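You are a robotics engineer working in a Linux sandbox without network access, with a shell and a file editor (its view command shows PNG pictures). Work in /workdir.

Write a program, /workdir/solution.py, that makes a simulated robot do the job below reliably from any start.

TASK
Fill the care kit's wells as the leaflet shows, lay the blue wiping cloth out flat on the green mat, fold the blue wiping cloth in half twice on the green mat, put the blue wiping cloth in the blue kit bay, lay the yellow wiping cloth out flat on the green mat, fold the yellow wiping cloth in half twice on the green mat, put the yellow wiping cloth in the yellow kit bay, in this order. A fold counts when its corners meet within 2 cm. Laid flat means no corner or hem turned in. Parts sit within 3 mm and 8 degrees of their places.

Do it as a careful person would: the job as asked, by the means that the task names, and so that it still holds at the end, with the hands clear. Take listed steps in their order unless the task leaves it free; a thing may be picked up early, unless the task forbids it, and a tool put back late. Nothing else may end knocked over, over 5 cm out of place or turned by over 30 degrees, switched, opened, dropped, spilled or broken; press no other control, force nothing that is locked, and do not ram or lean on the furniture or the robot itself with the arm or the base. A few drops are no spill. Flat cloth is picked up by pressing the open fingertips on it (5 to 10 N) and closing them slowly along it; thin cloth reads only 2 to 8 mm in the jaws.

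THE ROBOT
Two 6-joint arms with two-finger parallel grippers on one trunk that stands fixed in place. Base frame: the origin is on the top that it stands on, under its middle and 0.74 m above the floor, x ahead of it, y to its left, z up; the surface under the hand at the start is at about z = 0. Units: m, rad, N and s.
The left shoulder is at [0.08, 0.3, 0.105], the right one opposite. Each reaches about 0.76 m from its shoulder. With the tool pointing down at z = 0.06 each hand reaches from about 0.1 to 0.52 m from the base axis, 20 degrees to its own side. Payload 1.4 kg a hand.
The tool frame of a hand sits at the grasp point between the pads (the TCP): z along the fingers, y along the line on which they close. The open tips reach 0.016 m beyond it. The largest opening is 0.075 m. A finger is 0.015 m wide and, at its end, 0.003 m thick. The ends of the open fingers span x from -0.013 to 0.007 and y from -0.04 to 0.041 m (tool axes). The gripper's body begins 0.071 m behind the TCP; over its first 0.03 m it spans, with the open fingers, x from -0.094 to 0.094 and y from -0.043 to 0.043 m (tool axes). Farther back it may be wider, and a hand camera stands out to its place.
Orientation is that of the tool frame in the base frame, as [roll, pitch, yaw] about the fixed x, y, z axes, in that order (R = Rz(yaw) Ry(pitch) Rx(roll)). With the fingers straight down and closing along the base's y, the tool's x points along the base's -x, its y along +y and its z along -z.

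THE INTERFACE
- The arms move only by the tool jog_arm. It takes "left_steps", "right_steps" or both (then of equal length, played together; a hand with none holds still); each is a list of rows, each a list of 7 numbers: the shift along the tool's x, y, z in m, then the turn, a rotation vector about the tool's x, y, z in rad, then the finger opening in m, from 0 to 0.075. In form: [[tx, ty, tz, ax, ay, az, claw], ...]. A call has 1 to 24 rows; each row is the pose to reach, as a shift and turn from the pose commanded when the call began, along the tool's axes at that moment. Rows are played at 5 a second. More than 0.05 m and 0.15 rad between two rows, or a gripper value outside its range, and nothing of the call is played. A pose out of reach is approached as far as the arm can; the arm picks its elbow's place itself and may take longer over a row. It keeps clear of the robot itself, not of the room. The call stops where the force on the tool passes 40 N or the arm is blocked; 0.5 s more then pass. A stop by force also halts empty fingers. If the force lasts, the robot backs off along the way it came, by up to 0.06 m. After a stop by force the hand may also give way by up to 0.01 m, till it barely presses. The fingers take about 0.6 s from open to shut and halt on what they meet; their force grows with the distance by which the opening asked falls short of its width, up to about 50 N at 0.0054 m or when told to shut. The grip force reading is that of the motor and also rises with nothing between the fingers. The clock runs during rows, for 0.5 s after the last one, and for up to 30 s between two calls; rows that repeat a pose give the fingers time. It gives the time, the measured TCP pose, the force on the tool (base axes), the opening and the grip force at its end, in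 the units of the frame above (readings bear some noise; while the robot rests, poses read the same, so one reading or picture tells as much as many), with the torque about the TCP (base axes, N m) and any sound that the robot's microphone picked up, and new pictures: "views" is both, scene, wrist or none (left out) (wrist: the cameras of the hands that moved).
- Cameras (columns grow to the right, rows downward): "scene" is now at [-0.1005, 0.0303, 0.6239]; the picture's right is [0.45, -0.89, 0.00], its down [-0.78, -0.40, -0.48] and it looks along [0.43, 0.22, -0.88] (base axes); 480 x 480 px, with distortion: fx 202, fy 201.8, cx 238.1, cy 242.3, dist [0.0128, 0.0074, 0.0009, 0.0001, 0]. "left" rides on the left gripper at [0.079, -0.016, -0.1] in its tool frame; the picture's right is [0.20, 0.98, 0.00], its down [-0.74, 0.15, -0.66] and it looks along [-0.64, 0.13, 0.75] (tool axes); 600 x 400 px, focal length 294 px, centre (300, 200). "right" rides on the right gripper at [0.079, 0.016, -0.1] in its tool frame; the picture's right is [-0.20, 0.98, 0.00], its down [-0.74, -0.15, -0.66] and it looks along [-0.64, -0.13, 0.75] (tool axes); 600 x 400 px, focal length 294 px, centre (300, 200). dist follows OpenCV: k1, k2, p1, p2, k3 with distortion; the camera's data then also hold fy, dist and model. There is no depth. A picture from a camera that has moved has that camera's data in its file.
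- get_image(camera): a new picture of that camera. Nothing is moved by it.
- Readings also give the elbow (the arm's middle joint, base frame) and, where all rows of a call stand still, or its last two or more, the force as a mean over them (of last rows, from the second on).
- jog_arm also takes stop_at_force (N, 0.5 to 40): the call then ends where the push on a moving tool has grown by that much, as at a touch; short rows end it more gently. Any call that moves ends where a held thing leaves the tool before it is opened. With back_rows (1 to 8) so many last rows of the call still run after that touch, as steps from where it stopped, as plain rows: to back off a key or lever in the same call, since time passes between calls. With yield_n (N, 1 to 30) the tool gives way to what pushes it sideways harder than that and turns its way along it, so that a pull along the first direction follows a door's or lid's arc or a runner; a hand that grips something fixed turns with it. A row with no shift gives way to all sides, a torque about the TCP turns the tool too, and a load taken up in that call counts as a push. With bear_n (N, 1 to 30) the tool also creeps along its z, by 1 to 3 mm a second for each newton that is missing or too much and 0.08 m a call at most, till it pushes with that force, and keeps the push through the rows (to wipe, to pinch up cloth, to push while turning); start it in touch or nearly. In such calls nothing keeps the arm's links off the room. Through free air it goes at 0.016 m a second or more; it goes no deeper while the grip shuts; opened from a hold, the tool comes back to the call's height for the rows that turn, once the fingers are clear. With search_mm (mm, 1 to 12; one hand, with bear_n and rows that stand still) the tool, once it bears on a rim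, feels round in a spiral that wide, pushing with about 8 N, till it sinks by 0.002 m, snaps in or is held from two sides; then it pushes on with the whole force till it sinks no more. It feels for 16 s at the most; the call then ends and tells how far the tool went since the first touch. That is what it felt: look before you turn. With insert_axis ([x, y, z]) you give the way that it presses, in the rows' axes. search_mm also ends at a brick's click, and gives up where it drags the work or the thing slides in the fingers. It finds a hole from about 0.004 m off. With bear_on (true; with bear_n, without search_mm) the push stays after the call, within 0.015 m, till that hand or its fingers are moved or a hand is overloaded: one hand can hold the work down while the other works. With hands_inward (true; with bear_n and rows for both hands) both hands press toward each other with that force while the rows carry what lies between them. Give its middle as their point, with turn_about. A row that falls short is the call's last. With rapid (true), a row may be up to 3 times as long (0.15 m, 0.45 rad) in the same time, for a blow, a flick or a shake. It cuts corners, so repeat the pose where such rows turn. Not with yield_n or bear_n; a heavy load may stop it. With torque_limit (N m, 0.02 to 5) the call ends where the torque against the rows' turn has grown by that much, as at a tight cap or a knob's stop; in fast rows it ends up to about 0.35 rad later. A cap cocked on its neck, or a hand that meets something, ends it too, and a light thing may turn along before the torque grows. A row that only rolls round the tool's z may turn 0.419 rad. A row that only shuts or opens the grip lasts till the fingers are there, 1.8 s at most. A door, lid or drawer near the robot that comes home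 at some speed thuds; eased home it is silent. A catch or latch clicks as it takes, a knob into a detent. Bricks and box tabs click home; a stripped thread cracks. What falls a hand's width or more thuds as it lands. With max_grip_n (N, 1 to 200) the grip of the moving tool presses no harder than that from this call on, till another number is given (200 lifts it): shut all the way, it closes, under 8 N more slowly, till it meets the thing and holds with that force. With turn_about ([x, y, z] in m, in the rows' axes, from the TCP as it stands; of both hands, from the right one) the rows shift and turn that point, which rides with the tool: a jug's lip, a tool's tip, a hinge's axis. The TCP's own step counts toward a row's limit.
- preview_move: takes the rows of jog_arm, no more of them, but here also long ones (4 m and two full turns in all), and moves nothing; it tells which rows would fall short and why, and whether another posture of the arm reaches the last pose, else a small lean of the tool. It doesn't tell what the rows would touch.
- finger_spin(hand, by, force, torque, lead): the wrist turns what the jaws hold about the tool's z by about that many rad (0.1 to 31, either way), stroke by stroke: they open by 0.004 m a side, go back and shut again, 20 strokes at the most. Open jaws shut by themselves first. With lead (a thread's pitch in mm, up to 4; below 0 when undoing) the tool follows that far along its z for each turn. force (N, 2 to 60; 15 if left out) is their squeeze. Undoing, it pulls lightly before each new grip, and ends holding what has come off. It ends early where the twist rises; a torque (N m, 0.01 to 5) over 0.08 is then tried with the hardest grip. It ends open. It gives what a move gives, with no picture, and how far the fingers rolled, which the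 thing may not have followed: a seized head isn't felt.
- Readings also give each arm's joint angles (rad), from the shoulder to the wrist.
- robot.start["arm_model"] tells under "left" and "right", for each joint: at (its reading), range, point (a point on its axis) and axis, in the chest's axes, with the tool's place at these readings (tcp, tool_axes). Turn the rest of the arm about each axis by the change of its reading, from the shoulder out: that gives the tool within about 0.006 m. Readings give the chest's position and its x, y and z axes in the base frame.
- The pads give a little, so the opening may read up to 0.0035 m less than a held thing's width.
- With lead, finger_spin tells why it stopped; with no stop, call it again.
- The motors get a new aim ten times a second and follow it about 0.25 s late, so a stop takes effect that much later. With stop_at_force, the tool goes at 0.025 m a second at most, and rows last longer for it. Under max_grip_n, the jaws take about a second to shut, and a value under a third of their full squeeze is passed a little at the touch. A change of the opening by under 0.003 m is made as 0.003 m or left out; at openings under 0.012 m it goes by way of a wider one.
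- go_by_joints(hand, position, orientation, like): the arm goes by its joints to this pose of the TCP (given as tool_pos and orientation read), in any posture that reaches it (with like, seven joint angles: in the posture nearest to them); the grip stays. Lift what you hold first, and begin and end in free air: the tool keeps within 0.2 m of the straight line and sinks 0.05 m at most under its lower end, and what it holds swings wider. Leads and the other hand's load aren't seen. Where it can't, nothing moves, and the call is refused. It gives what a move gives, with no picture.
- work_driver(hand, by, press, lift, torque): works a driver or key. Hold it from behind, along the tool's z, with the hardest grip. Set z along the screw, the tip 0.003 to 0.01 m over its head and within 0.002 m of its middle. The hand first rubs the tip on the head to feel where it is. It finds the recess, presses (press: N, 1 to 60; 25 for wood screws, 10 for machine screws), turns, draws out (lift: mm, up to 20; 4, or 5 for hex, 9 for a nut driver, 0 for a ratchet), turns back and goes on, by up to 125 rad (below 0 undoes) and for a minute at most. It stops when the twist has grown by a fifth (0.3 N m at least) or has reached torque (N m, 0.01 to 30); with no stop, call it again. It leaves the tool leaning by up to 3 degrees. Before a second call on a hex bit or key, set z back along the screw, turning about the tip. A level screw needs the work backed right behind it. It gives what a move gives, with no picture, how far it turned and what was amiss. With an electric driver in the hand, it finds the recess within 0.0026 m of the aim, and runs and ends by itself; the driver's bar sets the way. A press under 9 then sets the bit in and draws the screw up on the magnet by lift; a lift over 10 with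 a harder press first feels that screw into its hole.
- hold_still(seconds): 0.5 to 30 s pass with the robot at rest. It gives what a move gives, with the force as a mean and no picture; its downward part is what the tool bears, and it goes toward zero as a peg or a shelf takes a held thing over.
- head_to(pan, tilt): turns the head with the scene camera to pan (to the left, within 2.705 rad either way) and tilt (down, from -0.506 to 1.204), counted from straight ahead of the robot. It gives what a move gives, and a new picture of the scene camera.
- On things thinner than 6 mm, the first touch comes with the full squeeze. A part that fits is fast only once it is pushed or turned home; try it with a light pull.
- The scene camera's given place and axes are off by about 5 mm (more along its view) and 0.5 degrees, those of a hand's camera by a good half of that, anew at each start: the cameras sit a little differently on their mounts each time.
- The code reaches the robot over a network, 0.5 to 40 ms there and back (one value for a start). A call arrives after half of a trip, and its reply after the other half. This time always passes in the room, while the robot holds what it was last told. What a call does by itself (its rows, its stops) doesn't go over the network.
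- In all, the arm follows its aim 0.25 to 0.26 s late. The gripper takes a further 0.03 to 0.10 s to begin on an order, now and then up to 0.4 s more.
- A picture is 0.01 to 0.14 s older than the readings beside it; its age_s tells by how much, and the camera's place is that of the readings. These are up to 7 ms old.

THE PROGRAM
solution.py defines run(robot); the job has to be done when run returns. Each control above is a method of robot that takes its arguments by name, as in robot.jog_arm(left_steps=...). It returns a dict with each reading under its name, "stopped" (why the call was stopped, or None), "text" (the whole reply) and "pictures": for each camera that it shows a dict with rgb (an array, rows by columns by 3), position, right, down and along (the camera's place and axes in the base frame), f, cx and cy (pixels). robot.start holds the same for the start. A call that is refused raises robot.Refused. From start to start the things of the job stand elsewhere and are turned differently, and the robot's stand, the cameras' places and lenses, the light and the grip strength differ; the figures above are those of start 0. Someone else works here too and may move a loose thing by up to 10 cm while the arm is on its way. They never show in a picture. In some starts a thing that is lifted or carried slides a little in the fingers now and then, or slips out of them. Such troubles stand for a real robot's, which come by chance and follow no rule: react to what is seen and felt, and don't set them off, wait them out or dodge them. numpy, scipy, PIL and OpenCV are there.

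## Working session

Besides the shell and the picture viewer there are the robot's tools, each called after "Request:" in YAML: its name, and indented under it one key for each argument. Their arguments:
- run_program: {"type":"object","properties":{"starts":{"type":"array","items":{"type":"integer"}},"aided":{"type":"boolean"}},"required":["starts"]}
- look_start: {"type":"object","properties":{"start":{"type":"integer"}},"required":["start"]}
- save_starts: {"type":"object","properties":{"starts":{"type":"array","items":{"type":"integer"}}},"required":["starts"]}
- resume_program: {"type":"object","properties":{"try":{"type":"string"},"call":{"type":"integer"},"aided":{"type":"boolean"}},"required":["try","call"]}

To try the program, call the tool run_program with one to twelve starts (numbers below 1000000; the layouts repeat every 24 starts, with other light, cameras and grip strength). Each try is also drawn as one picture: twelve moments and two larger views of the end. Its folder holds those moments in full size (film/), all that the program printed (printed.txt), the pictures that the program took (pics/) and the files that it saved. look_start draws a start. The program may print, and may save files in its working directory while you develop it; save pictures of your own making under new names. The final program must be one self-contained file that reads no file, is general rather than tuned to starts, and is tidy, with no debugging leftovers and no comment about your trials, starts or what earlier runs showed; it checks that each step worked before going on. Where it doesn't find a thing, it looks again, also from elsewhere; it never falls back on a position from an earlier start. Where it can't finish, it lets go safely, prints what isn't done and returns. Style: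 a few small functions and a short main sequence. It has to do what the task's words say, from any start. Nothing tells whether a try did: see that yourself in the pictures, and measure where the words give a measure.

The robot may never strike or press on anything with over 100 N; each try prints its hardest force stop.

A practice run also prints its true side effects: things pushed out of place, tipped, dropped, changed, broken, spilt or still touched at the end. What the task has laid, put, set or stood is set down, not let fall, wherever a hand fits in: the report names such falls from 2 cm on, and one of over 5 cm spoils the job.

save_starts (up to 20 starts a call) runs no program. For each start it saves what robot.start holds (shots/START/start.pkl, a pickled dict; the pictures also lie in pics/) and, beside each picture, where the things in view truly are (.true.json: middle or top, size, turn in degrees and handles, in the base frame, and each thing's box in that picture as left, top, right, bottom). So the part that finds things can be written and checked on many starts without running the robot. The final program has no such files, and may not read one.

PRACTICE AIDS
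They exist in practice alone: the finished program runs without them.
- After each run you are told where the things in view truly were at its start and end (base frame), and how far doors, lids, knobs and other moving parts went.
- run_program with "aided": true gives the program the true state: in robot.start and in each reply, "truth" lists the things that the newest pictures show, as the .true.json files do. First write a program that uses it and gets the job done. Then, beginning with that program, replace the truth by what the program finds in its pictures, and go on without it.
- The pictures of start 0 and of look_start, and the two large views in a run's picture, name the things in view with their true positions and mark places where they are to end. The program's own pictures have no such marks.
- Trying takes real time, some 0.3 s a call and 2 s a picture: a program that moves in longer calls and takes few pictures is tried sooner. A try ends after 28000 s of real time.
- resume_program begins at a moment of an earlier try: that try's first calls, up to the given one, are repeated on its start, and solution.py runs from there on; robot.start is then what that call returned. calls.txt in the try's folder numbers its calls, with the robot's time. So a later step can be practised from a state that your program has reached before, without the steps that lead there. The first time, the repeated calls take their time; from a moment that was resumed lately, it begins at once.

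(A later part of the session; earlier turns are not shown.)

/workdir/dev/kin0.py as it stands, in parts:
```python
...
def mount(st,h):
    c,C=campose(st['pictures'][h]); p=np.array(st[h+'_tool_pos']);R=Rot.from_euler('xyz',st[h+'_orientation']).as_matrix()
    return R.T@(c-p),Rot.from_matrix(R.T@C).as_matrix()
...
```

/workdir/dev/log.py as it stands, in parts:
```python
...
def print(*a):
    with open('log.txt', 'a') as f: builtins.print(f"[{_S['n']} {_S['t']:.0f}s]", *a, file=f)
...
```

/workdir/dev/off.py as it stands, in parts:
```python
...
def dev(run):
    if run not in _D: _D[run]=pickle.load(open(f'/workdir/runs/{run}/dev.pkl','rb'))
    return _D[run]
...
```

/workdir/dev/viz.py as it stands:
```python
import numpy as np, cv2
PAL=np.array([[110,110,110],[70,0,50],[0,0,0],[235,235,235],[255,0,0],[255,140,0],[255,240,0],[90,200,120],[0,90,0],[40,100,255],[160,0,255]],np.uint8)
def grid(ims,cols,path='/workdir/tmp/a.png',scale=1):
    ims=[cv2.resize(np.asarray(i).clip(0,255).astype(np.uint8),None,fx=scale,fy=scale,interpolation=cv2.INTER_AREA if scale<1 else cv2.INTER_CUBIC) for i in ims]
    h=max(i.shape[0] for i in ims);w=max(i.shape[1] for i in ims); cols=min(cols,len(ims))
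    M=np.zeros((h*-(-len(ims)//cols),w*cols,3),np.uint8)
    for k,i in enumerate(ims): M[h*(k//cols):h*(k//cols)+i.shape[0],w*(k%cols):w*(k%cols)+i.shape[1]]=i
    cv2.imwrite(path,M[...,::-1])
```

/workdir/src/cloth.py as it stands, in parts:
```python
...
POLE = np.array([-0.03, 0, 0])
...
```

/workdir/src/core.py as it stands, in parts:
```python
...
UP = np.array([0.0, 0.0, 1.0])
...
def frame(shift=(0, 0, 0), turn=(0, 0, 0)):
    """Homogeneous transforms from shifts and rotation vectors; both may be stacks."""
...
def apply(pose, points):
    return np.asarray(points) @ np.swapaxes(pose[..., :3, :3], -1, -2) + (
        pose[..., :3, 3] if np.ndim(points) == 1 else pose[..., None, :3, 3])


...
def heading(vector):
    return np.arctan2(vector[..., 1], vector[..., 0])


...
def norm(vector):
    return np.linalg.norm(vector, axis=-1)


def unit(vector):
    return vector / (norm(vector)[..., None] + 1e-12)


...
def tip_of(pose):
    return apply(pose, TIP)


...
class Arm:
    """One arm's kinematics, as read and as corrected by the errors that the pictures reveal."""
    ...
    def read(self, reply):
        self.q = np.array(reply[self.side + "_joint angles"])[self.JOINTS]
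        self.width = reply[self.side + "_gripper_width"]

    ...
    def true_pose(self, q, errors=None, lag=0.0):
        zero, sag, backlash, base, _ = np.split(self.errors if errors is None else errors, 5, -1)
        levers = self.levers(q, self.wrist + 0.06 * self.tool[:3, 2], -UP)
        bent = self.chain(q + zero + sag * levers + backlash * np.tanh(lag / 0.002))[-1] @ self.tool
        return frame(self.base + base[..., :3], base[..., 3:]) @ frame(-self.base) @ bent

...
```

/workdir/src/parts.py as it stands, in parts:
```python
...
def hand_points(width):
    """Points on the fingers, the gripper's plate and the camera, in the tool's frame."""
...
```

```bash
cd /workdir && cat dev/log.py dev/log_parts.py dev/log_cloth.py dev/see.sh dev/lay1.py tmp/ed.py
```

```text
# ======== DEV LOGGING (not part of the final program)
import builtins, os, pickle, time, traceback, functools
np.set_printoptions(suppress=True, linewidth=220, precision=4)
_S = dict(n=0, t=0, truth=None, views=[], t0=time.time(), rig=None, states={}, reply=None)
def print(*a):
    with open('log.txt', 'a') as f: builtins.print(f"[{_S['n']} {_S['t']:.0f}s]", *a, file=f)
class _Tap:
    def __init__(s, robot): s._r = robot; s.start = robot.start; s.Refused = robot.Refused
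    def __getattr__(s, name):
        def call(**k):
            g = _S['rig']
            if g: _S['states'][_S['n']] = (g.state.copy(), g.doubt.astype(np.float64) if name != 'x' else None, [(a.command, a.goal, a.grip) for a in g.arms])
            r = getattr(s._r, name)(**k); _S['n'] += 1; _S['t'] = r.get('time', _S['t'])
            if 'left_tool_pos' in r: _S['reply'] = {a: b for a, b in r.items() if a != 'pictures'}
            if r.get('truth'): _S['truth'] = r['truth']
            known = ('time', 'left_', 'right_', 'left joints allow', 'right joints allow', 'chest', 'head pan', 'stops so far', 'stopped in')
            extra = [l for l in r.get('text', '').split('\n') if l and not l.startswith(known) and name != 'get_image']
            if r.get('stopped') or extra: print('REPLY', name, r.get('stopped'), extra)
            return r
        return call
def _after(owner, name, post):
    f = getattr(owner, name) if owner else globals()[name]
    @functools.wraps(f)
    def g(*a, **k):
        out = f(*a, **k)
        try: post(out, *a, **k)
        except Exception: print('LOGERR', traceback.format_exc())
        return out
    if owner: setattr(owner, name, g)
    else: globals()[name] = g
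def _snap(v, rig, arm=None):
    name = arm.side if arm else 'scene'
    v.meta = dict(k=len(_S['views']), call=_S['n'], cam=name, truth=_S['truth'], width=arm and arm.width, focal=v.focal, centre=v.centre, mat=rig.mat, tray=rig.tray,
                  pose=arm.camera(arm.errors) if arm else v.pose, tool=arm and arm.pose, tools=[a.pose for a in rig.arms], hidden=np.packbits(v.labels == HIDDEN))
    _S['views'].append(v.meta)
def _reg(v, rig, view, arm): v.meta.update(pose=v.pose, mat=rig.mat, tray=rig.tray, tool=arm and arm.pose)
_after(Rig, 'snap', _snap); _after(Rig, 'register', _reg)
_S['plays'] = []
_after(Rig, 'play', lambda o, rig, *a, **k: _S['plays'].append((_S['n'], [(a.command, a.q, _S['reply'][a.side + '_ft_force'], _S['reply'][a.side + '_ft_torque'], a.width) for a in rig.arms])))
_after(Rig, '__init__', lambda o, rig, robot: _S.update(rig=rig))
def _W(): return level(.335, .25) @ np.linalg.inv(_S['rig'].mat)
def _true(name): return [o for o in _S['truth'] or [] if o['name'] == name]
def _show(T): return f"{(T[:3, 3] * 1000).round(1)} {np.degrees(turn_of(T)).round(1)}"
def resumed(robot, run, call):
    """dev: the rig of an earlier try at one of its own calls"""
    d = pickle.load(open(f'/workdir/runs/{run}/dev.pkl', 'rb')); rig = Rig.__new__(Rig); rig.robot = robot
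    st, doubt, arms = d['states'][call]; rig.state = st.copy(); rig.doubt = doubt.copy(); rig.arms = rig.left, rig.right = Arm.__new__(Arm), Arm.__new__(Arm)
    last = [p for n, p in d['plays'] if n <= call][-1]
    for a, (c, g, w), m, sl, p in zip(rig.arms, arms, d['arms'], (Rig.LEFT, Rig.RIGHT), last):
        a.__dict__.update(m); a.errors = rig.state[sl]; a.command, a.goal, a.grip, a.q, a.width = c, g, w, p[1], p[4]
    _S['rig'] = rig; _S['n'] = call; _S['plays'].append((call, last))
    return rig
_run = run
def run(robot):
    try: _run(_Tap(robot))
    except Exception as e: print('Traceback', ' > '.join(f'{f.name}:{f.lineno}' for f in traceback.extract_tb(e.__traceback__) if f.name != 'g'), repr(e))
    g = _S['rig']; _S['states'][_S['n']] = (g.state.copy(), g.doubt, [(a.command, a.goal, a.grip) for a in g.arms])
    last = None
    for n, s in _S['states'].items():
        if last is not None and (s[1] == last).all(): _S['states'][n] = (s[0], last, s[2])
        else: last = s[1]
    pickle.dump(dict(plays=_S['plays'], views=_S['views'], states=_S['states'], arms=[a.__dict__ for a in g.arms]), open('dev.pkl', 'wb'))
    print('END real', round(time.time() - _S['t0']), 'cpu', round(time.process_time()), 'pics', len(_S['views']))
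def _cmp(part, pose):
    t = _true(part.name); P = _W() @ pose
    if not t: return ''
    return f"vs truth {((apply(P, UP * part.bands[-1][1] / 2) - t[0]['centre']) * 1000).round(1)} tilt {np.degrees(np.arccos(min(1,P[2, 2]))):.1f}/{t[0].get('tilt')}" + ('' if part.round else f" yaw {np.degrees(heading(P[:, 0])):.0f}/{t[0]['yaw']}")
_after(None, 'survey', lambda o, rig, wanted: print('survey missing', [p.name for p in wanted if p not in o]))
_after(None, 'plan_carry', lambda o, rig, part, place, goal, others: print('PLAN', part.name, place[:2, 3], o and [(np.degrees(heading(-p[:, 0])).round(), np.degrees(np.arccos(-p[2, 2])).round()) for p in o].__repr__().replace('np.float64','')))
_after(None, 'take_part', lambda o, rig, part, *a: print(' took', rig.left.width, _cmp(part, rig.left.pose @ o)))
_after(None, 'spot_held', lambda o, view, arm, part, hold: (_S.update(hold=o, part=part), print(' held v', view.meta['k'], 'slid', _show(o @ np.linalg.inv(hold)), seek_edges(view, part, tool_in(view, arm) @ o, 1)[1].mean().round(2), 'shot', _show(np.linalg.inv(arm.pose @ o) @ tool_in(view, arm) @ o), _cmp(part, tool_in(view, arm) @ o))))
def _foot(o, rig, **k):
    if _S.get('part'):
        T = rig.left.pose @ _S['hold']; print('    foot', ((T - well_pose(rig, _S['part']))[:3, 3] * 1000).round(1), np.degrees(T[:2, 2]).round(1), _S['reply']['left_ft_force'], rig.left.width)
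        if rig.left.grip > 0: _S['part'] = None
_after(Rig, 'jog', _foot)
def _cloths():
    return _true('wiping cloth')
def _cl(near):
    c = min(_cloths(), key=lambda o: norm(np.array(o['centre'][:2]) - near[:2]))
    return c, apply(np.linalg.inv(_W()), np.array(c['own_corners']))
def _mm(P): return (np.array(P) * 1000).round().astype(int).tolist()
def _rep(tag, near=(.33, .22)):
    if not _cloths(): return
    c, P = _cl(np.array(near)); print(tag, _mm(P), 'sides', _mm(norm(P - np.roll(P, -1, 0))), 'open', c['lies_open'], 'top', c['top_z'], {k: v for k, v in c.items() if k not in ('name', 'centre', 'corners', 'own_corners', 'lies_open', 'top_z')} or '')
    return P
def _top(view, pts=None):
    grid = np.stack(np.meshgrid(np.arange(.72, -.22, -.001), np.arange(.62, .02, -.001), [.004]), -1)[:, :, 0][..., [1, 0, 2]]
    return cv2.remap(view.rgb, view.project(grid).astype(np.float32), None, cv2.INTER_LINEAR).clip(0, 255).astype(np.uint8)
def _px(p): return (int(round((.72 - p[1]) * 1000)), int(round((.62 - p[0]) * 1000)))
def _save():
    c = _px(_S['mid']); im = cv2.getRectSubPix(_S['top'], (480, 440), (float(c[0]), float(c[1])))
    cv2.imwrite(_S['topname'], im[..., ::-1])
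def _over(labels, rig, *a, **k):
    view = _S['cur']
    if _S.get('prev') is not None:
        hid = np.unpackbits(view.meta['hidden']).reshape(view.labels.shape) > 0; hid = ndimage.binary_dilation(hid, iterations=4)
        view.meta['merged'] = view.labels.astype(np.uint8).tobytes().__len__()
        v = View.__new__(View); v.__dict__.update(view.__dict__); v.rgb = np.where(hid[..., None], _S['prev'].rgb, view.rgb); _S['over'] = v
_after(Rig, 'snap', lambda v, *a, **k: _S.update(prev=_S.get('cur'), cur=v))
_after(None, 'overlook', _over)
def _sight(o, rig, colour, *a, **k):
    box, stray = rectangle_of(o); _S.update(top=_top(_S['over']), mid=middle_of(o), topname=f"top_{_S['n']:04d}.png")
    print('SIGHT v', _S['over'].meta['k'], 'area', round(area_of(o) / SIDE ** 2, 2), 'stray', round(stray * 1000, 1), *((_mm(box[:, :2]), _mm(sides_of(box))) if stray < .03 else ()))
    P = _rep('  truth', _S['mid'])
    for p in o[::2]: cv2.circle(_S['top'], _px(p), 0, (255, 255, 255), -1)
    for c in corners_of(o): cv2.putText(_S['top'], f'{c.merit:.1f}', _px(c.point - .012 * c.inward + [-.005, .012, 0]), 0, .45, (0, 0, 0), 1)
    if P is not None:
        for i, p in enumerate(P): cv2.circle(_S['top'], _px(p), 2, (255, 0, 0), -1); cv2.putText(_S['top'], str(i), _px(p + [.004, -.004, 0]), 0, .45, (255, 0, 0), 1)
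    _save()
_after(None, 'sight_cloth', _sight)
_pinch = pinch
def pinch(rig, pinches, *a, **k):
    for arm, w in pinches.items():
        t = tip_of(w.pose)
        if 'top' in _S: cv2.line(_S['top'], _px(t - .018 * w.inward), _px(t + .018 * w.inward), (255, 0, 255) if arm.side == 'left' else (255, 128, 0), 2); _save()
    print('PINCH', [(arm.side, _mm(tip_of(w.pose)[:2]), 'yaw', round(np.degrees(heading(w.pose[:, 1]) - np.pi / 2)), 'tilt', round(np.degrees(np.arccos(min(1, -w.pose[2, 2])))), round(float(w.cost), 2)) for arm, w in pinches.items()])
    try: return _pinch(rig, pinches, *a, **k)
    finally: print('  widths', [arm.width for arm in pinches])
_release = release
def release(rig, outward, *a, **k):
    print('  release at', [_mm(tip_of(m.pose)) for m in outward], 'aim', [_mm(tip_of(m.aim)) for m in outward], [m.width for m in outward]); return _release(rig, outward, *a, **k)
def _spy(name, before=False):
    f = globals()[name]
    def g(rig, *a, **k):
        def shot(tag):
            for m in rig.arms:
                if tip_of(m.aim)[2] < .15: rig.snap(m)
            _rep(f'    {tag} {name}', (.33, .27))
        if before: shot('before')
        out = f(rig, *a, **k); shot('after'); return out
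    globals()[name] = g
_after(None, 'nip', lambda o, rig, p: print('  nip', [(a.side, a.width) for a in p]))
def _close(rig, c, off=(-.1, -.13, .2)):
    rig.swing({rig.left: rig.viewpoint(rig.left, np.r_[c[:2], 0] + off, np.r_[c[:2], 0])}, {rig.left: OPEN}); v = rig.snap(rig.left)
    cv2.imwrite(f"close_{_S['n']:04d}.png", cv2.getRectSubPix(v.rgb, (340, 270), (300., 135.)).clip(0, 255).astype(np.uint8)[..., ::-1])
def _var(first): return int(os.path.basename(os.getcwd())[:3]) - first
#!/bin/bash
# see.sh RUN [cols]: log + montage of close-ups and the last top view
cd /workdir; cut -c1-170 runs/$1*/log.txt | grep -v "^\[0 \|END real" | tail -${3:-16}; python3 -c "
from PIL import Image; import glob
f=sorted(glob.glob('runs/$1*/top_*.png'))[-1]; Image.open(f).crop((75,90,405,350)).save('tmp/top.png')"
python3 dev/mont.py tmp/a.png ${2:-4} 1 runs/$1*/close_*.png tmp/top.png
exec(open('/workdir/dev/off.py').read())
def hem_depths(view, colour, corner, along, inward):
    depths, runs = np.arange(-0.03, 0.04, 0.0005), np.arange(0, 0.036, 0.001)[:, None, None]
    slants = np.linspace(-0.3, 0.3, 21)[:, None, None, None]
    pixels = view.project(corner + (0.018 + runs) * along + (depths[:, None] + slants * runs) * inward)
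    cloth = view.label_at(pixels) == colour
    light = ndimage.map_coordinates(np.log1p(view.rgb.mean(2)), np.moveaxis(pixels, -1, 0)[::-1], order=1)
    rise = ndimage.correlate1d(light, [0.3, 0, 0, 0, -1, 0, 0, 0, 1, 0, 0, 0, -0.3]) * ndimage.minimum_filter1d(cloth, 17)
    strength = np.percentile(rise, 30, axis=1).max(0)
    rim = depths[(cloth[10, :15].mean(0) > 0.5).argmax()]
    return rim, depths[strength.argmax()], strength.max()
ims=[]
for tag,run,k,B,c,P,col in pickle.load(open('/workdir/tmp/layers.pkl','rb')):
    v=getview(run,k); a,b=unit(B[c-1]-B[c]),unit(B[(c+1)%4]-B[c]); u=np.arange(-.015,.085,.0005); G=B[c]+u[:,None,None]*a+u[None,:,None]*b
    im=cv2.remap(v.rgb,v.project(G).astype(np.float32),None,cv2.INTER_CUBIC); med=np.median(im[60:,60:],(0,1)); im=((im-med)*2+med).clip(0,255).astype(np.uint8).copy()
    px=lambda d:int((d+.015)/.0005)
    r,h,s=hem_depths(v,col,B[c],b,a); cv2.line(im,(px(.012),px(h)),(px(.018),px(h)),(255,0,0),2); cv2.line(im,(px(.012),px(r)),(px(.018),px(r)),(255,255,255),1)
    r,h,t=hem_depths(v,col,B[c],a,b); cv2.line(im,(px(h),px(.012)),(px(h),px(.018)),(255,0,0),2); cv2.line(im,(px(r),px(.012)),(px(r),px(.018)),(255,255,255),1)
    cv2.putText(im,f'{tag} -{s*1000:.0f} |{t*1000:.0f}',(50,190),0,.5,(0,0,0),1); ims.append(im)
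cv2.imwrite('/workdir/tmp/a.png',np.vstack([np.hstack(ims[i::3]) for i in range(3)])[...,::-1])
import re
def sub(path, old, new, count=1):
    s=open(path).read(); assert old in s, old[:60]; open(path,'w').write(s.replace(old,new,count))
def func(path, name, new, indent=''):
    """replace a whole def"""
    s=open(path).read(); a=s.index(f'\n{indent}def {name}(')+1
    m=re.search(r'\n\n+(?=' + (r'\S' if not indent else r'(?:    )?\S') + ')', s[a:]); b=a+m.start() if m else len(s.rstrip('\n'))
    new=new.strip('\n')
    open(path,'w').write(s[:a]+new+s[b:] if new else s[:a]+s[b:].lstrip('\n'))
C,P,L='/workdir/src/core.py','/workdir/src/parts.py','/workdir/src/cloth.py'
```

```bash
cd /workdir && cat dev/dry.py dev/off.py; python3 -c "
import pickle
o=pickle.load(open('runs/055_start0/body.pkl','rb'))
print(len(o))
for s,p,t in o[:4]: print(s,len(p),t[:700]); print('--')
"; ls runs/055_start0
```

```text
"""dry run of solution.py on a mock robot (perfect tracking, grey pictures). args: run whose last truth is used"""
import sys,os,pickle,numpy as np
sys.path.insert(0,'/workdir'); os.makedirs('/tmp/'+os.environ.get('N','025')+'_start'+os.environ.get('K','1'),exist_ok=True); os.chdir('/tmp/'+os.environ.get('N','025')+'_start'+os.environ.get('K','1')); open('log.txt','w')
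import solution as S
start=pickle.load(open('/workdir/shots/1/start.pkl','rb'))
views=pickle.load(open(f'/workdir/runs/{sys.argv[1] if len(sys.argv)>1 else "010_start1"}/dev.pkl','rb'))['views']
truth=[v['truth'] for v in views if v['truth'] and sum(o['name']=='wiping cloth' for o in v['truth'])==2][-1]
class Refused(Exception): pass
class R:
    start=start; Refused=Refused; t=0
    def reply(s,**k): return dict(time=R.t,stopped=None,text='',truth=truth,**k)
    def head_to(s,**k): return s.reply()
    def hold_still(s,**k): return s.reply()
    def get_image(s,camera):
        p=dict(start['pictures'][camera]); p['rgb']=p['rgb']*0+150; return s.reply(pictures={camera:p})
    def jog_arm(s,**k):
        out={}
        for a in S._S['rig'].arms:
            q,w=a.q,a.width
            if a.side+'_steps' in k:
                rows=np.array(k[a.side+'_steps']); P=S.frame(rows[:,:3],rows[:,3:6]); st=np.linalg.inv(np.r_[[np.eye(4)],P[:-1]])@P; m=3 if k.get('rapid') else 1
                if S.norm(st[:,:3,3]).max()>.05*m or S.norm(S.turn_of(st)).max()>.15*m: raise Refused('row too long')
                q=a.inverse(a.chain(a.command)[-1]@a.tool@P[-1]); w=max(rows[-1,6],.003); n=len(rows)
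            out.update({a.side+'_joint angles':np.insert(q,2,0),a.side+'_gripper_width':w,a.side+'_ft_force':[0]*3,a.side+'_ft_torque':[0]*3,a.side+'_tool_pos':[0]*3})
        R.t+=n/5+.5
        return s.reply(**out)
os.environ['DRY']='1'
def rect(x0,x1,y0,y1):
    c=np.array([(x0,y0,.004),(x1,y0,.004),(x1,y1,.004),(x0,y1,.004)])*[.1475,.1475,1]
    return S.apply(S.level(.335,.25)@S.LAID_OUT,np.vstack([np.linspace(a,b,int(S.norm(a-b)/.002),endpoint=False) for a,b in zip(c,np.roll(c,-1,0))]))
RECT=dict(f=rect(-1,1,-1,1),n=rect(-1,0,-1,1),q=rect(-1,0,-1,0),N=rect(0,1,-1,1),Q=rect(0,1,-1,0))
import itertools; O=pickle.load(open("/workdir/tmp/outlines.pkl","rb")); O=itertools.cycle([RECT[k] if k in RECT else O[int(k)] for k in os.environ.get("FROM","7").split(",")]); S.sight_cloth=lambda rig,*a,**k:(S.overlook(rig,np.array([.33,.24,0])),next(O))[1]
S.run(R()); L=open('log.txt').read().split('\n'); print('\n'.join(l[:200] for l in (L[-14:] if any('Traceback' in l for l in L) else L[-40:])))
"""offline helper: exec this; views(run) rebuilds the registered views of a dev run"""
import sys,glob,pickle,json,os,time
sys.path.insert(0,'/workdir/dev'); from viz import *
exec(''.join(open(f'/workdir/src/{n}.py').read() for n in ('core','parts','cloth') if os.path.exists(f'/workdir/src/{n}.py')))
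np.set_printoptions(suppress=True,linewidth=200,precision=3)
_D={}
def dev(run):
    if run not in _D: _D[run]=pickle.load(open(f'/workdir/runs/{run}/dev.pkl','rb'))
    return _D[run]
class FakeArm: base=np.array([.06,.3,0])
def getview(run,k):
    d=dev(run); m=d['views'][k]; k=m['k']
    fs=sorted(glob.glob(f'/workdir/runs/{run}/pics/*.png'),key=lambda f:int(os.path.basename(f).split('_')[0]))[-len(d['views']):]
    f=fs[k]; assert m['cam'] in f,(f,m['cam'])
    j=json.load(open(f[:-4]+'.json')); P=m['pose']
    pic=dict(rgb=cv2.imread(f)[...,::-1],f=m['focal'][0],fy=m['focal'][1],cx=m['centre'][0]+.5,cy=m['centre'][1]+.5,position=P[:3,3],right=P[:3,0],down=P[:3,1],along=P[:3,2])
    if 'dist' in j: pic['dist']=j['dist']
    v=View(pic); v.labels[np.unpackbits(m['hidden']).reshape(v.labels.shape)>0]=HIDDEN; v.meta=m; v.file=f
    class G: mat=m['mat']; tray=m['tray']; left=FakeArm
    v.rig=G; v.W=level(.335,.25)@np.linalg.inv(m['mat'])
    return v
def dots(im,px,c,s=1,r=1):
    for p in np.reshape(px,(-1,2)): cv2.circle(im,(int(round((p[0]+.5)*s-.5)),int(round((p[1]+.5)*s-.5))),r,c,-1)
def crop_part(v,part,pose,s=3,R=100):
    im=cv2.resize(v.rgb,None,fx=s,fy=s,interpolation=cv2.INTER_CUBIC).clip(0,255).astype(np.uint8); lb=cv2.resize(PAL[v.labels],None,fx=s,fy=s,interpolation=cv2.INTER_NEAREST)
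    pts,found,px,n=seek_edges(v,part,pose,3)
    dots(im,v.project(apply(pose,pts)),(255,0,0),s,2); dots(im,px,(0,255,255),s,2)
    c=v.project(apply(pose,UP*part.bands[-1][1]/2))*s
    return [cv2.getRectSubPix(i,(2*R*s*3//4,2*R*s*3//4),tuple(map(float,c))) for i in (im,lb)]
387
left 24 left hand would fall short: row 17, 18, 19, 20, 21, 22, 23, 24 (row 17: the arm would meet the robot's body; short by 0.009 m and 0.0 rad; no clear posture reaches the last pose from here)
--
left 24 left hand would fall short: row 23, 24 (row 23: the arm would meet the robot's body; short by 0.005 m and 0.0 rad; no clear posture reaches the last pose from here; it does with the tool turned by [-0.227, 0.14, -0.035] rad about the base axes)
--
left 24 left hand would fall short: row 21, 22, 23, 24 (row 21: the arm would meet the robot's body; short by 0.01 m and 0.0 rad; no clear posture reaches the last pose from here; it does with the tool turned by [0.07, 0.262, 0.0] rad about the base axes)
--
left 16 every row is in reach
--
body.pkl
calls.txt
dev.pkl
film
film.png
log.txt
pics
printed.txt
solution.py
```

```bash
cd /workdir && cat > dev/body1.py <<'E'
exec(open('/workdir/dev/off.py').read())
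import re
S=[]
for k in (0,1):
    d=dev(f'055_start{k}'); A={}
    for m in d['arms']:
        a=Arm.__new__(Arm); a.__dict__.update(m); A[a.side]=a
    for side,path,t in pickle.load(open(f'runs/055_start{k}/body.pkl','rb')):
        a=A[side]; P=a.true_pose(path)
        m=re.search(r'\(row (\d+): ([^;]*); short by ([\d.]+) m',t)
        if m:
            r=int(m[1])-1
            if 'body' in m[2] and r>3: S.append((side,'hit',P[r],P[r-1],float(m[3]),a,path[r]))
            elif 'body' not in m[2]: print(m[2])
        elif 'every row' in t: S.append((side,'free',P[-1],P[-1],0,a,path[-1]))
print(len(S))
import matplotlib; matplotlib.use('Agg'); import matplotlib.pyplot as plt
fig,ax=plt.subplots(2,3,figsize=(16,10))
H=hand_points(.04)
for side,kind,P,Q,short,a,q in S:
    if kind=='hit':
        T=frame(unit((Q-P)[:3,3])*short)@P
    else: T=P
    pts=apply(T,H); db=norm((pts-a.base)[:,:2]); dp=norm((pts-POLE)[:,:2])
    c='r' if kind=='hit' else 'g'
    if db.min()<dp.min(): i=db.argmin(); ax[0,0].plot(db[i],pts[i,2],c+'.'); ax[0,1].plot(*(pts[i]-a.base)[:2],c+'.'); ax[0,2].plot(H[i,0]+np.random.randn()*.002,db[i],c+'.')
    else: i=dp.argmin(); ax[1,0].plot(dp[i],pts[i,2],c+'.'); ax[1,1].plot(*(pts[i])[:2],c+'.'); ax[1,2].plot(H[i,0]+np.random.randn()*.002,dp[i],c+'.')
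for x in ax.flat: x.grid()
plt.tight_layout(); plt.savefig('tmp/a.png',dpi=70)
E
python3 dev/body1.py | sort | uniq -c | head
```

```text
      1 765
      5 joint 4 at its end (1 is at the shoulder)
      1 joint 4, 6 at its end (1 is at the shoulder)
     12 joint 6 at its end (1 is at the shoulder)
      1 the arm can't take that pose from this posture
      7 the arm would meet the other armTraceback (most recent call last):
  File "/workdir/dev/body1.py", line 17, in <module>
    import matplotlib; matplotlib.use('Agg'); import matplotlib.pyplot as plt
    ^^^^^^^^^^^^^^^^^
ModuleNotFoundError: No module named 'matplotlib'
```

View /workdir/tmp/a.png

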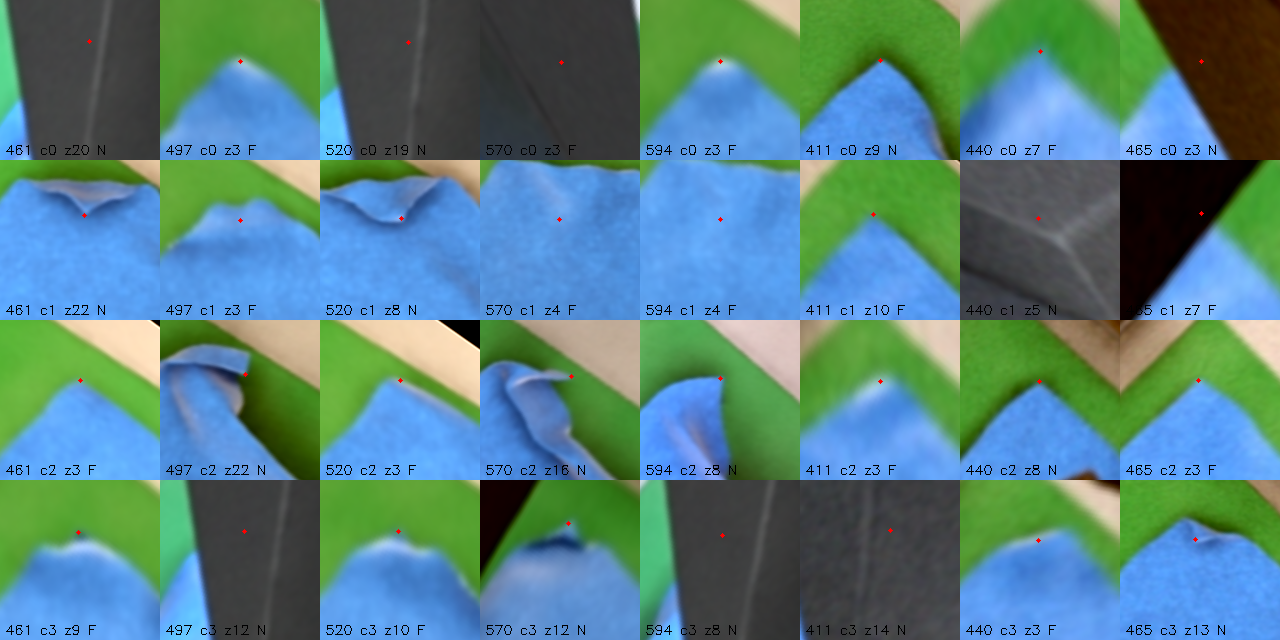

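```bash
cd /workdir && cat >> dev/viz.py <<'E'
def scatter(sets, title='', size=(420,360)):
    """sets: list of (xy array, colour)"""
    import numpy as np, cv2
    allp=np.vstack([np.reshape(p,(-1,2)) for p,_ in sets]); lo,hi=allp.min(0),allp.max(0); hi=hi+1e-9
    im=np.full((size[1],size[0],3),255,np.uint8); f=lambda p:(int(40+(p[0]-lo[0])/(hi[0]-lo[0])*(size[0]-50)),int(size[1]-20-(p[1]-lo[1])/(hi[1]-lo[1])*(size[1]-40)))
    for ax in (0,1):
        st=10**np.floor(np.log10((hi[ax]-lo[ax])/4)); st*= 5 if (hi[ax]-lo[ax])/st>20 else 2 if (hi[ax]-lo[ax])/st>8 else 1
        for v in np.arange(np.ceil(lo[ax]/st)*st,hi[ax],st):
            a,b=lo.copy(),hi.copy(); a[ax]=b[ax]=v; cv2.line(im,f(a),f(b),(215,215,215),1); cv2.putText(im,f'{v:.3g}' if abs(v)>1e-9 else '0',(f(a)[0]-12,size[1]-5) if ax==0 else (0,f(a)[1]+4),0,.35,(0,0,0),1)
    for p,c in sets:
        for q in np.reshape(p,(-1,2)): cv2.circle(im,f(q),2,c,-1)
    cv2.putText(im,title,(50,14),0,.45,(0,0,0),1); return im
E
python3 - <<'E'
s=open('/workdir/dev/body1.py').read()
s=s[:s.index('import matplotlib')]+'''H=hand_points(.04); R={}
for side,kind,P,Q,short,a,q in S:
    T=frame(unit((Q-P)[:3,3])*short)@P if kind=='hit' else P
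    pts=apply(T,H); db=norm((pts-a.base)[:,:2]); dp=norm((pts-POLE)[:,:2])
    w,d,c=('base',db,a.base) if db.min()<dp.min() else ('pole',dp,POLE*0); i=d.argmin()
    R.setdefault((w,kind),[]).append([d[i],pts[i,2],*(pts[i]-c)[:2],H[i,0]+np.random.randn()*.002,d[i]])
cv2.imwrite('/workdir/tmp/a.png',np.vstack([np.hstack([scatter([(np.array(R[w,k])[:,j:j+2],c) for k,c in (('free',(0,160,0)),('hit',(0,0,255)))],w+' '+t) for j,t in ((0,'r,z'),(2,'x,y'),(4,'tool x, r'))]) for w in ('base','pole')]))
'''
open('/workdir/dev/body1.py','w').write(s)
E
python3 dev/body1.py | tail -1
```

```text
765
```

View /workdir/tmp/a.png

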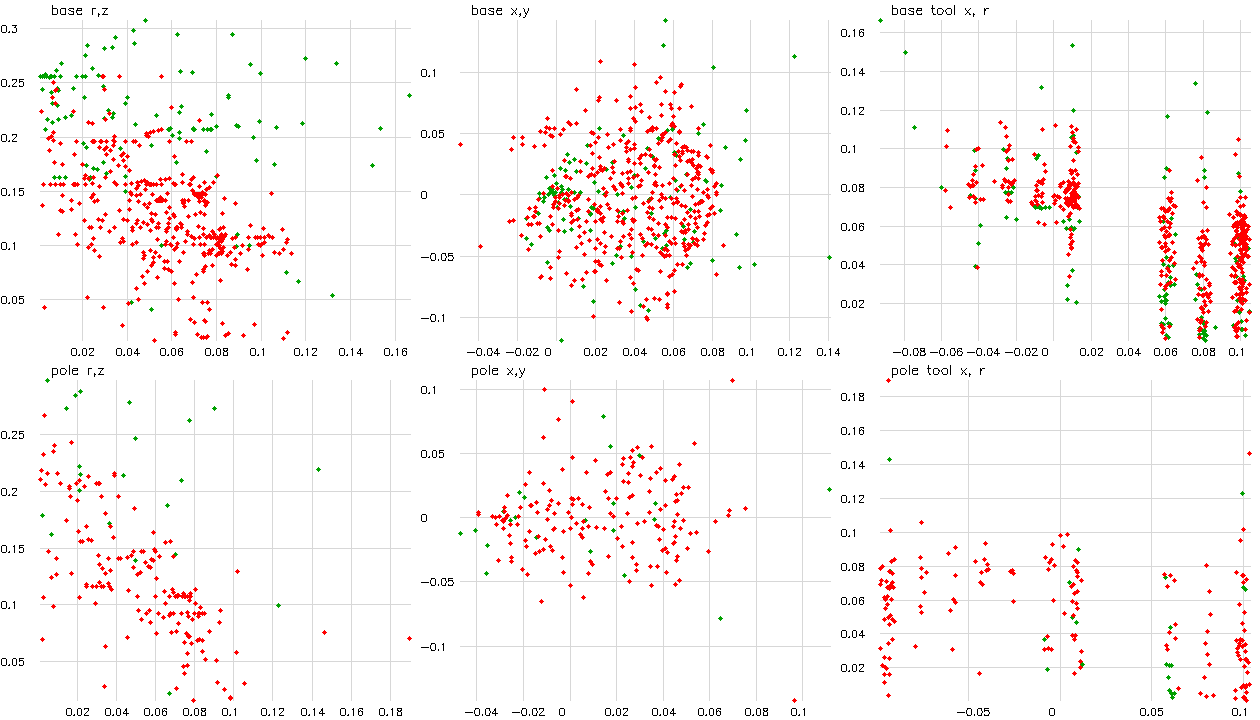

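```bash
cd /workdir && cat > dev/body2.py <<'E'
s=open('/workdir/dev/body1.py').read(); exec(s[:s.index('print(len(S))')].replace("print(m[2])","pass"))
from scipy.optimize import least_squares
D={'base':[],'pole':[]}
for side,kind,P,Q,short,a,q in S:
    T=frame(unit((Q-P)[:3,3])*short)@P if kind=='hit' else P
    t=tip_of(T); w='base' if norm((t-a.base)[:2])<norm((t-POLE)[:2]) else 'pole'
    D[w].append((frame(-(a.base if w=='base' else 0*UP))@T,kind=='hit'))
rng=np.random.default_rng(0); ims=[]
for w in D:
  T=np.array([t for t,_ in D[w]]); hit=np.array([h for _,h in D[w]])
  for K in (1,2,3):
    def dist(p):
        c=apply(T,p[5:].reshape(K,4)[:,:3])-[p[0],0,0]
        return (norm(np.maximum(np.abs(c)-np.abs(p[1:4]),0))-p[5:].reshape(K,4)[:,3]).min(1)
    def res(p): d=dist(p); return np.r_[np.where(hit,d,np.minimum(d,0)),p*.003]
    best=min((least_squares(res,np.r_[0,.01,.01,.08,0,np.c_[rng.uniform(-.06,.04,K),rng.uniform(-.02,.02,K),rng.uniform(-.12,0,K),np.full(K,.09)].ravel()],loss='soft_l1',f_scale=.005,max_nfev=60) for _ in range(6)),key=lambda r:r.cost)
    d=dist(best.x); print(w,K,best.x[:4],best.x[5:].reshape(K,4).round(3).tolist(),'pct',np.percentile(d[hit],[1,10,50,90,99]).round(3),'free<0',(d[~hit]<-.005).sum())
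E
python3 dev/body2.py
```

```text
base 1 [-0.049  0.011 -0.     0.076] [[-0.005, -0.002, -0.088, 0.174]] pct [-0.046 -0.025  0.001  0.024  0.041] free<0 15
base 2 [ 0.001 -0.     0.007  0.109] [[0.089, -0.018, -0.096, 0.073], [-0.038, -0.0, -0.052, 0.133]] pct [-0.017 -0.01   0.     0.016  0.042] free<0 13
base 3 [-0.003 -0.     0.005  0.111] [[-0.019, -0.025, -0.041, 0.109], [0.093, -0.019, -0.099, 0.073], [-0.015, 0.042, -0.055, 0.095]] pct [-0.015 -0.009 -0.     0.016  0.04 ] free<0 12
pole 1 [-0.023  0.    -0.     0.109] [[-0.021, -0.002, -0.08, 0.132]] pct [-0.039 -0.02   0.001  0.031  0.087] free<0 4
pole 2 [0.077 0.083 0.138 0.208] [[-0.01, -0.051, -0.156, 0.0], [-0.002, -0.024, -0.002, -0.0]] pct [-0. -0. -0.  0.  0.] free<0 0
pole 3 [ 0.105  0.079 -0.084  0.219] [[0.067, -0.209, -0.196, 0.035], [-0.03, -0.007, -0.001, 0.0], [0.02, 0.011, -0.13, 0.0]] pct [-0. -0. -0. -0.  0.] free<0 0
```

```bash
cd /workdir && cat > dev/body3.py <<'E'
s=open('/workdir/dev/body2.py').read(); exec(s[:s.index('rng=')])
ims=[]
H=hand_points(.04)
for w in D:
  T=np.array([t for t,_ in D[w]]); hit=np.array([h for _,h in D[w]])
  for x0 in ((0,.01) if w=='base' else (-.03,-.015,0)):
   for top in (.06,.08,.1,.11):
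    c=apply(T,H)-[x0,0,0]; c[...,2]=(c[...,2]-top).clip(0); d=norm(c); i=d.argmin(1); d=d.min(1)
    print(w,x0,top,np.percentile(d[hit],[1,10,50,90,97,100]).round(3))
    if (w,x0,top) in (('base',0,.1),('pole',0,.1)):
        p=apply(T,H)[np.arange(len(T)),i]
        ims.append(np.hstack([scatter([(np.c_[v,d][hit],(0,0,255)),(np.c_[v,d][~hit&(d<.12)],(0,160,0))],w+t) for v,t in ((H[i,0]+np.random.randn(len(i))*.002,' tool x'),(H[i,2]+np.random.randn(len(i))*.002,' tool z'),(p[:,2],' z'),(heading(p),' heading'))]))
cv2.imwrite('/workdir/tmp/a.png',np.vstack(ims))
E
python3 dev/body3.py
```

```text
base 0 0.06 [0.034 0.06  0.085 0.103 0.114 0.157]
base 0 0.08 [0.026 0.05  0.077 0.093 0.109 0.157]
base 0 0.1 [0.017 0.044 0.07  0.087 0.107 0.157]
base 0 0.11 [0.01  0.042 0.067 0.086 0.106 0.157]
base 0.01 0.06 [0.03  0.055 0.079 0.099 0.11  0.153]
base 0.01 0.08 [0.024 0.046 0.071 0.088 0.105 0.153]
base 0.01 0.1 [0.016 0.039 0.064 0.082 0.101 0.153]
base 0.01 0.11 [0.011 0.035 0.062 0.08  0.101 0.153]
pole -0.03 0.06 [0.028 0.057 0.083 0.107 0.133 0.19 ]
pole -0.03 0.08 [0.018 0.045 0.076 0.098 0.122 0.19 ]
pole -0.03 0.1 [0.008 0.035 0.07  0.092 0.107 0.19 ]
pole -0.03 0.11 [0.006 0.033 0.067 0.089 0.106 0.19 ]
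pole -0.015 0.06 [0.021 0.048 0.072 0.098 0.12  0.181]
pole -0.015 0.08 [0.011 0.038 0.063 0.087 0.112 0.18 ]
pole -0.015 0.1 [0.007 0.028 0.058 0.08  0.105 0.18 ]
pole -0.015 0.11 [0.006 0.023 0.056 0.078 0.102 0.18 ]
pole 0 0.06 [0.025 0.042 0.06  0.089 0.118 0.172]
pole 0 0.08 [0.014 0.031 0.053 0.076 0.11  0.171]
pole 0 0.1 [0.007 0.021 0.047 0.069 0.102 0.171]
pole 0 0.11 [0.006 0.015 0.044 0.065 0.099 0.171]
```

View /workdir/tmp/a.png

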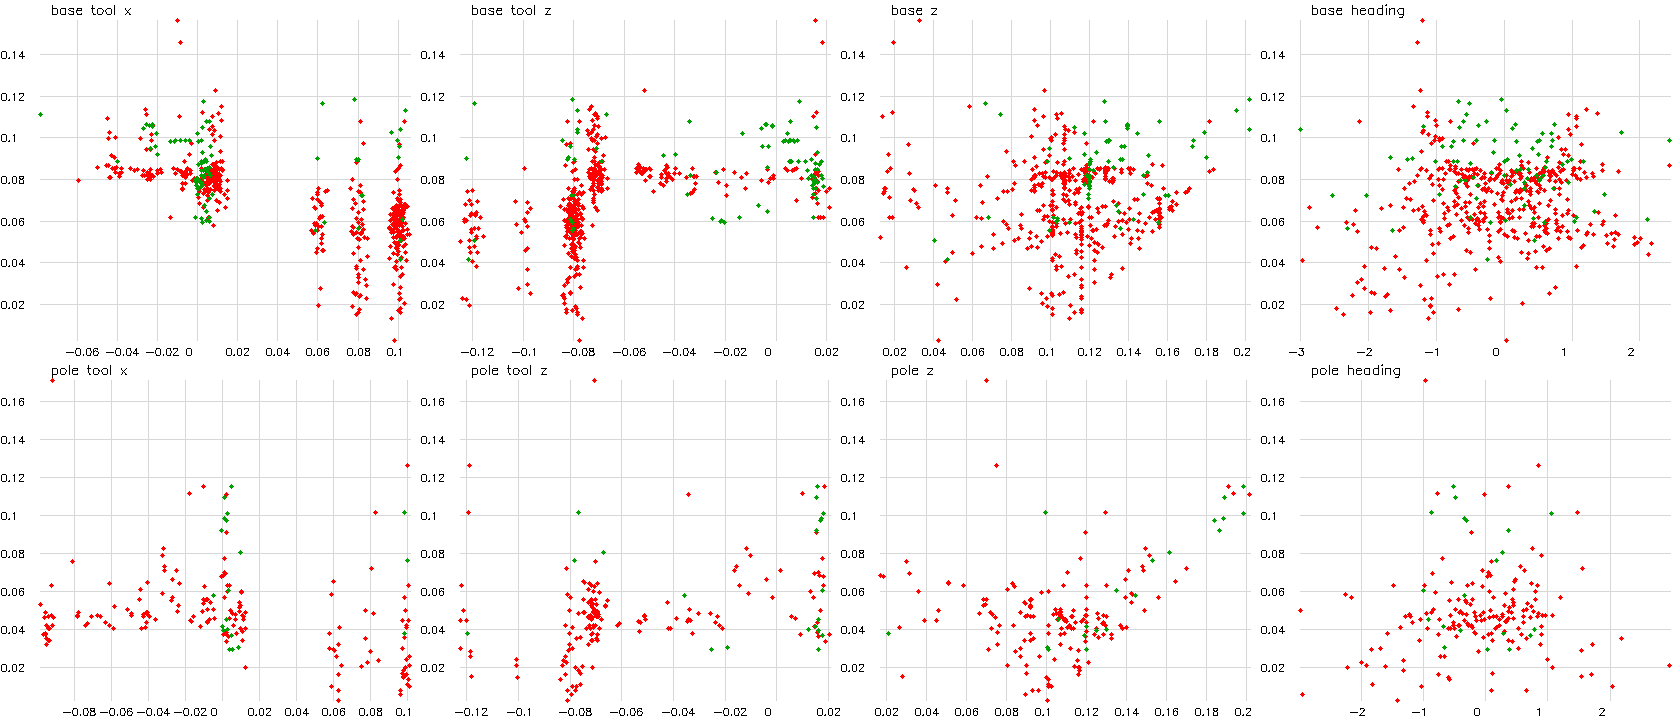

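```bash
cd /workdir && cat > dev/body4.py <<'E'
s=open('/workdir/dev/body1.py').read(); exec(s[:s.index('print(len(S))')].replace("print(m[2])","pass"))
ims=[]
for ys,cam in ((1,0),(.8,0),(.75,0),(.7,0)):
  R={'base':[],'pole':[]}
  for side,kind,P,Q,short,a,q in S:
    if kind!='hit': continue
    T=frame(unit((Q-P)[:3,3])*short)@P
    H=np.vstack([a.mount[:3,3],*itertools.product((-.09,.005),(-.05,.05),[-.07]),(0,-.02,0),(0,.02,0)])
    pts=apply(T,H); ds=[]
    for c,top,sc in ((a.base,.1,ys),(POLE,.2,1)):
        v=pts-c; v[:,2]=(v[:,2]-top).clip(0); ds.append(norm(v*[1,sc,1]))
    ds=np.array(ds); w,i=np.unravel_index(ds.argmin(),ds.shape); R[('base','pole')[w]].append((i+np.random.randn()*.1,ds.min(),heading(pts[i]-(a.base,POLE)[w]),pts[i,2]))
  for w in R: r=np.array(R[w]); print(ys,w,np.percentile(r[:,1],[1,10,50,90,97,99,100]).round(3))
  if ys==.8: cv2.imwrite('/workdir/tmp/a.png',np.vstack([np.hstack([scatter([(np.array(R[w])[:,[j,1]],(0,0,255))],w) for j in (0,2,3)]) for w in R]))
E
python3 dev/body4.py
```

```text
1 base [0.064 0.073 0.086 0.1   0.112 0.118 0.127]
1 pole [0.025 0.036 0.065 0.094 0.11  0.156 0.193]
0.8 base [0.059 0.067 0.081 0.092 0.098 0.102 0.114]
0.8 pole [0.025 0.036 0.065 0.093 0.11  0.156 0.193]
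0.75 base [0.056 0.065 0.079 0.09  0.094 0.099 0.114]
0.75 pole [0.025 0.036 0.065 0.093 0.11  0.156 0.193]
0.7 base [0.054 0.063 0.078 0.089 0.093 0.1   0.114]
0.7 pole [0.025 0.036 0.065 0.091 0.11  0.157 0.193]
```

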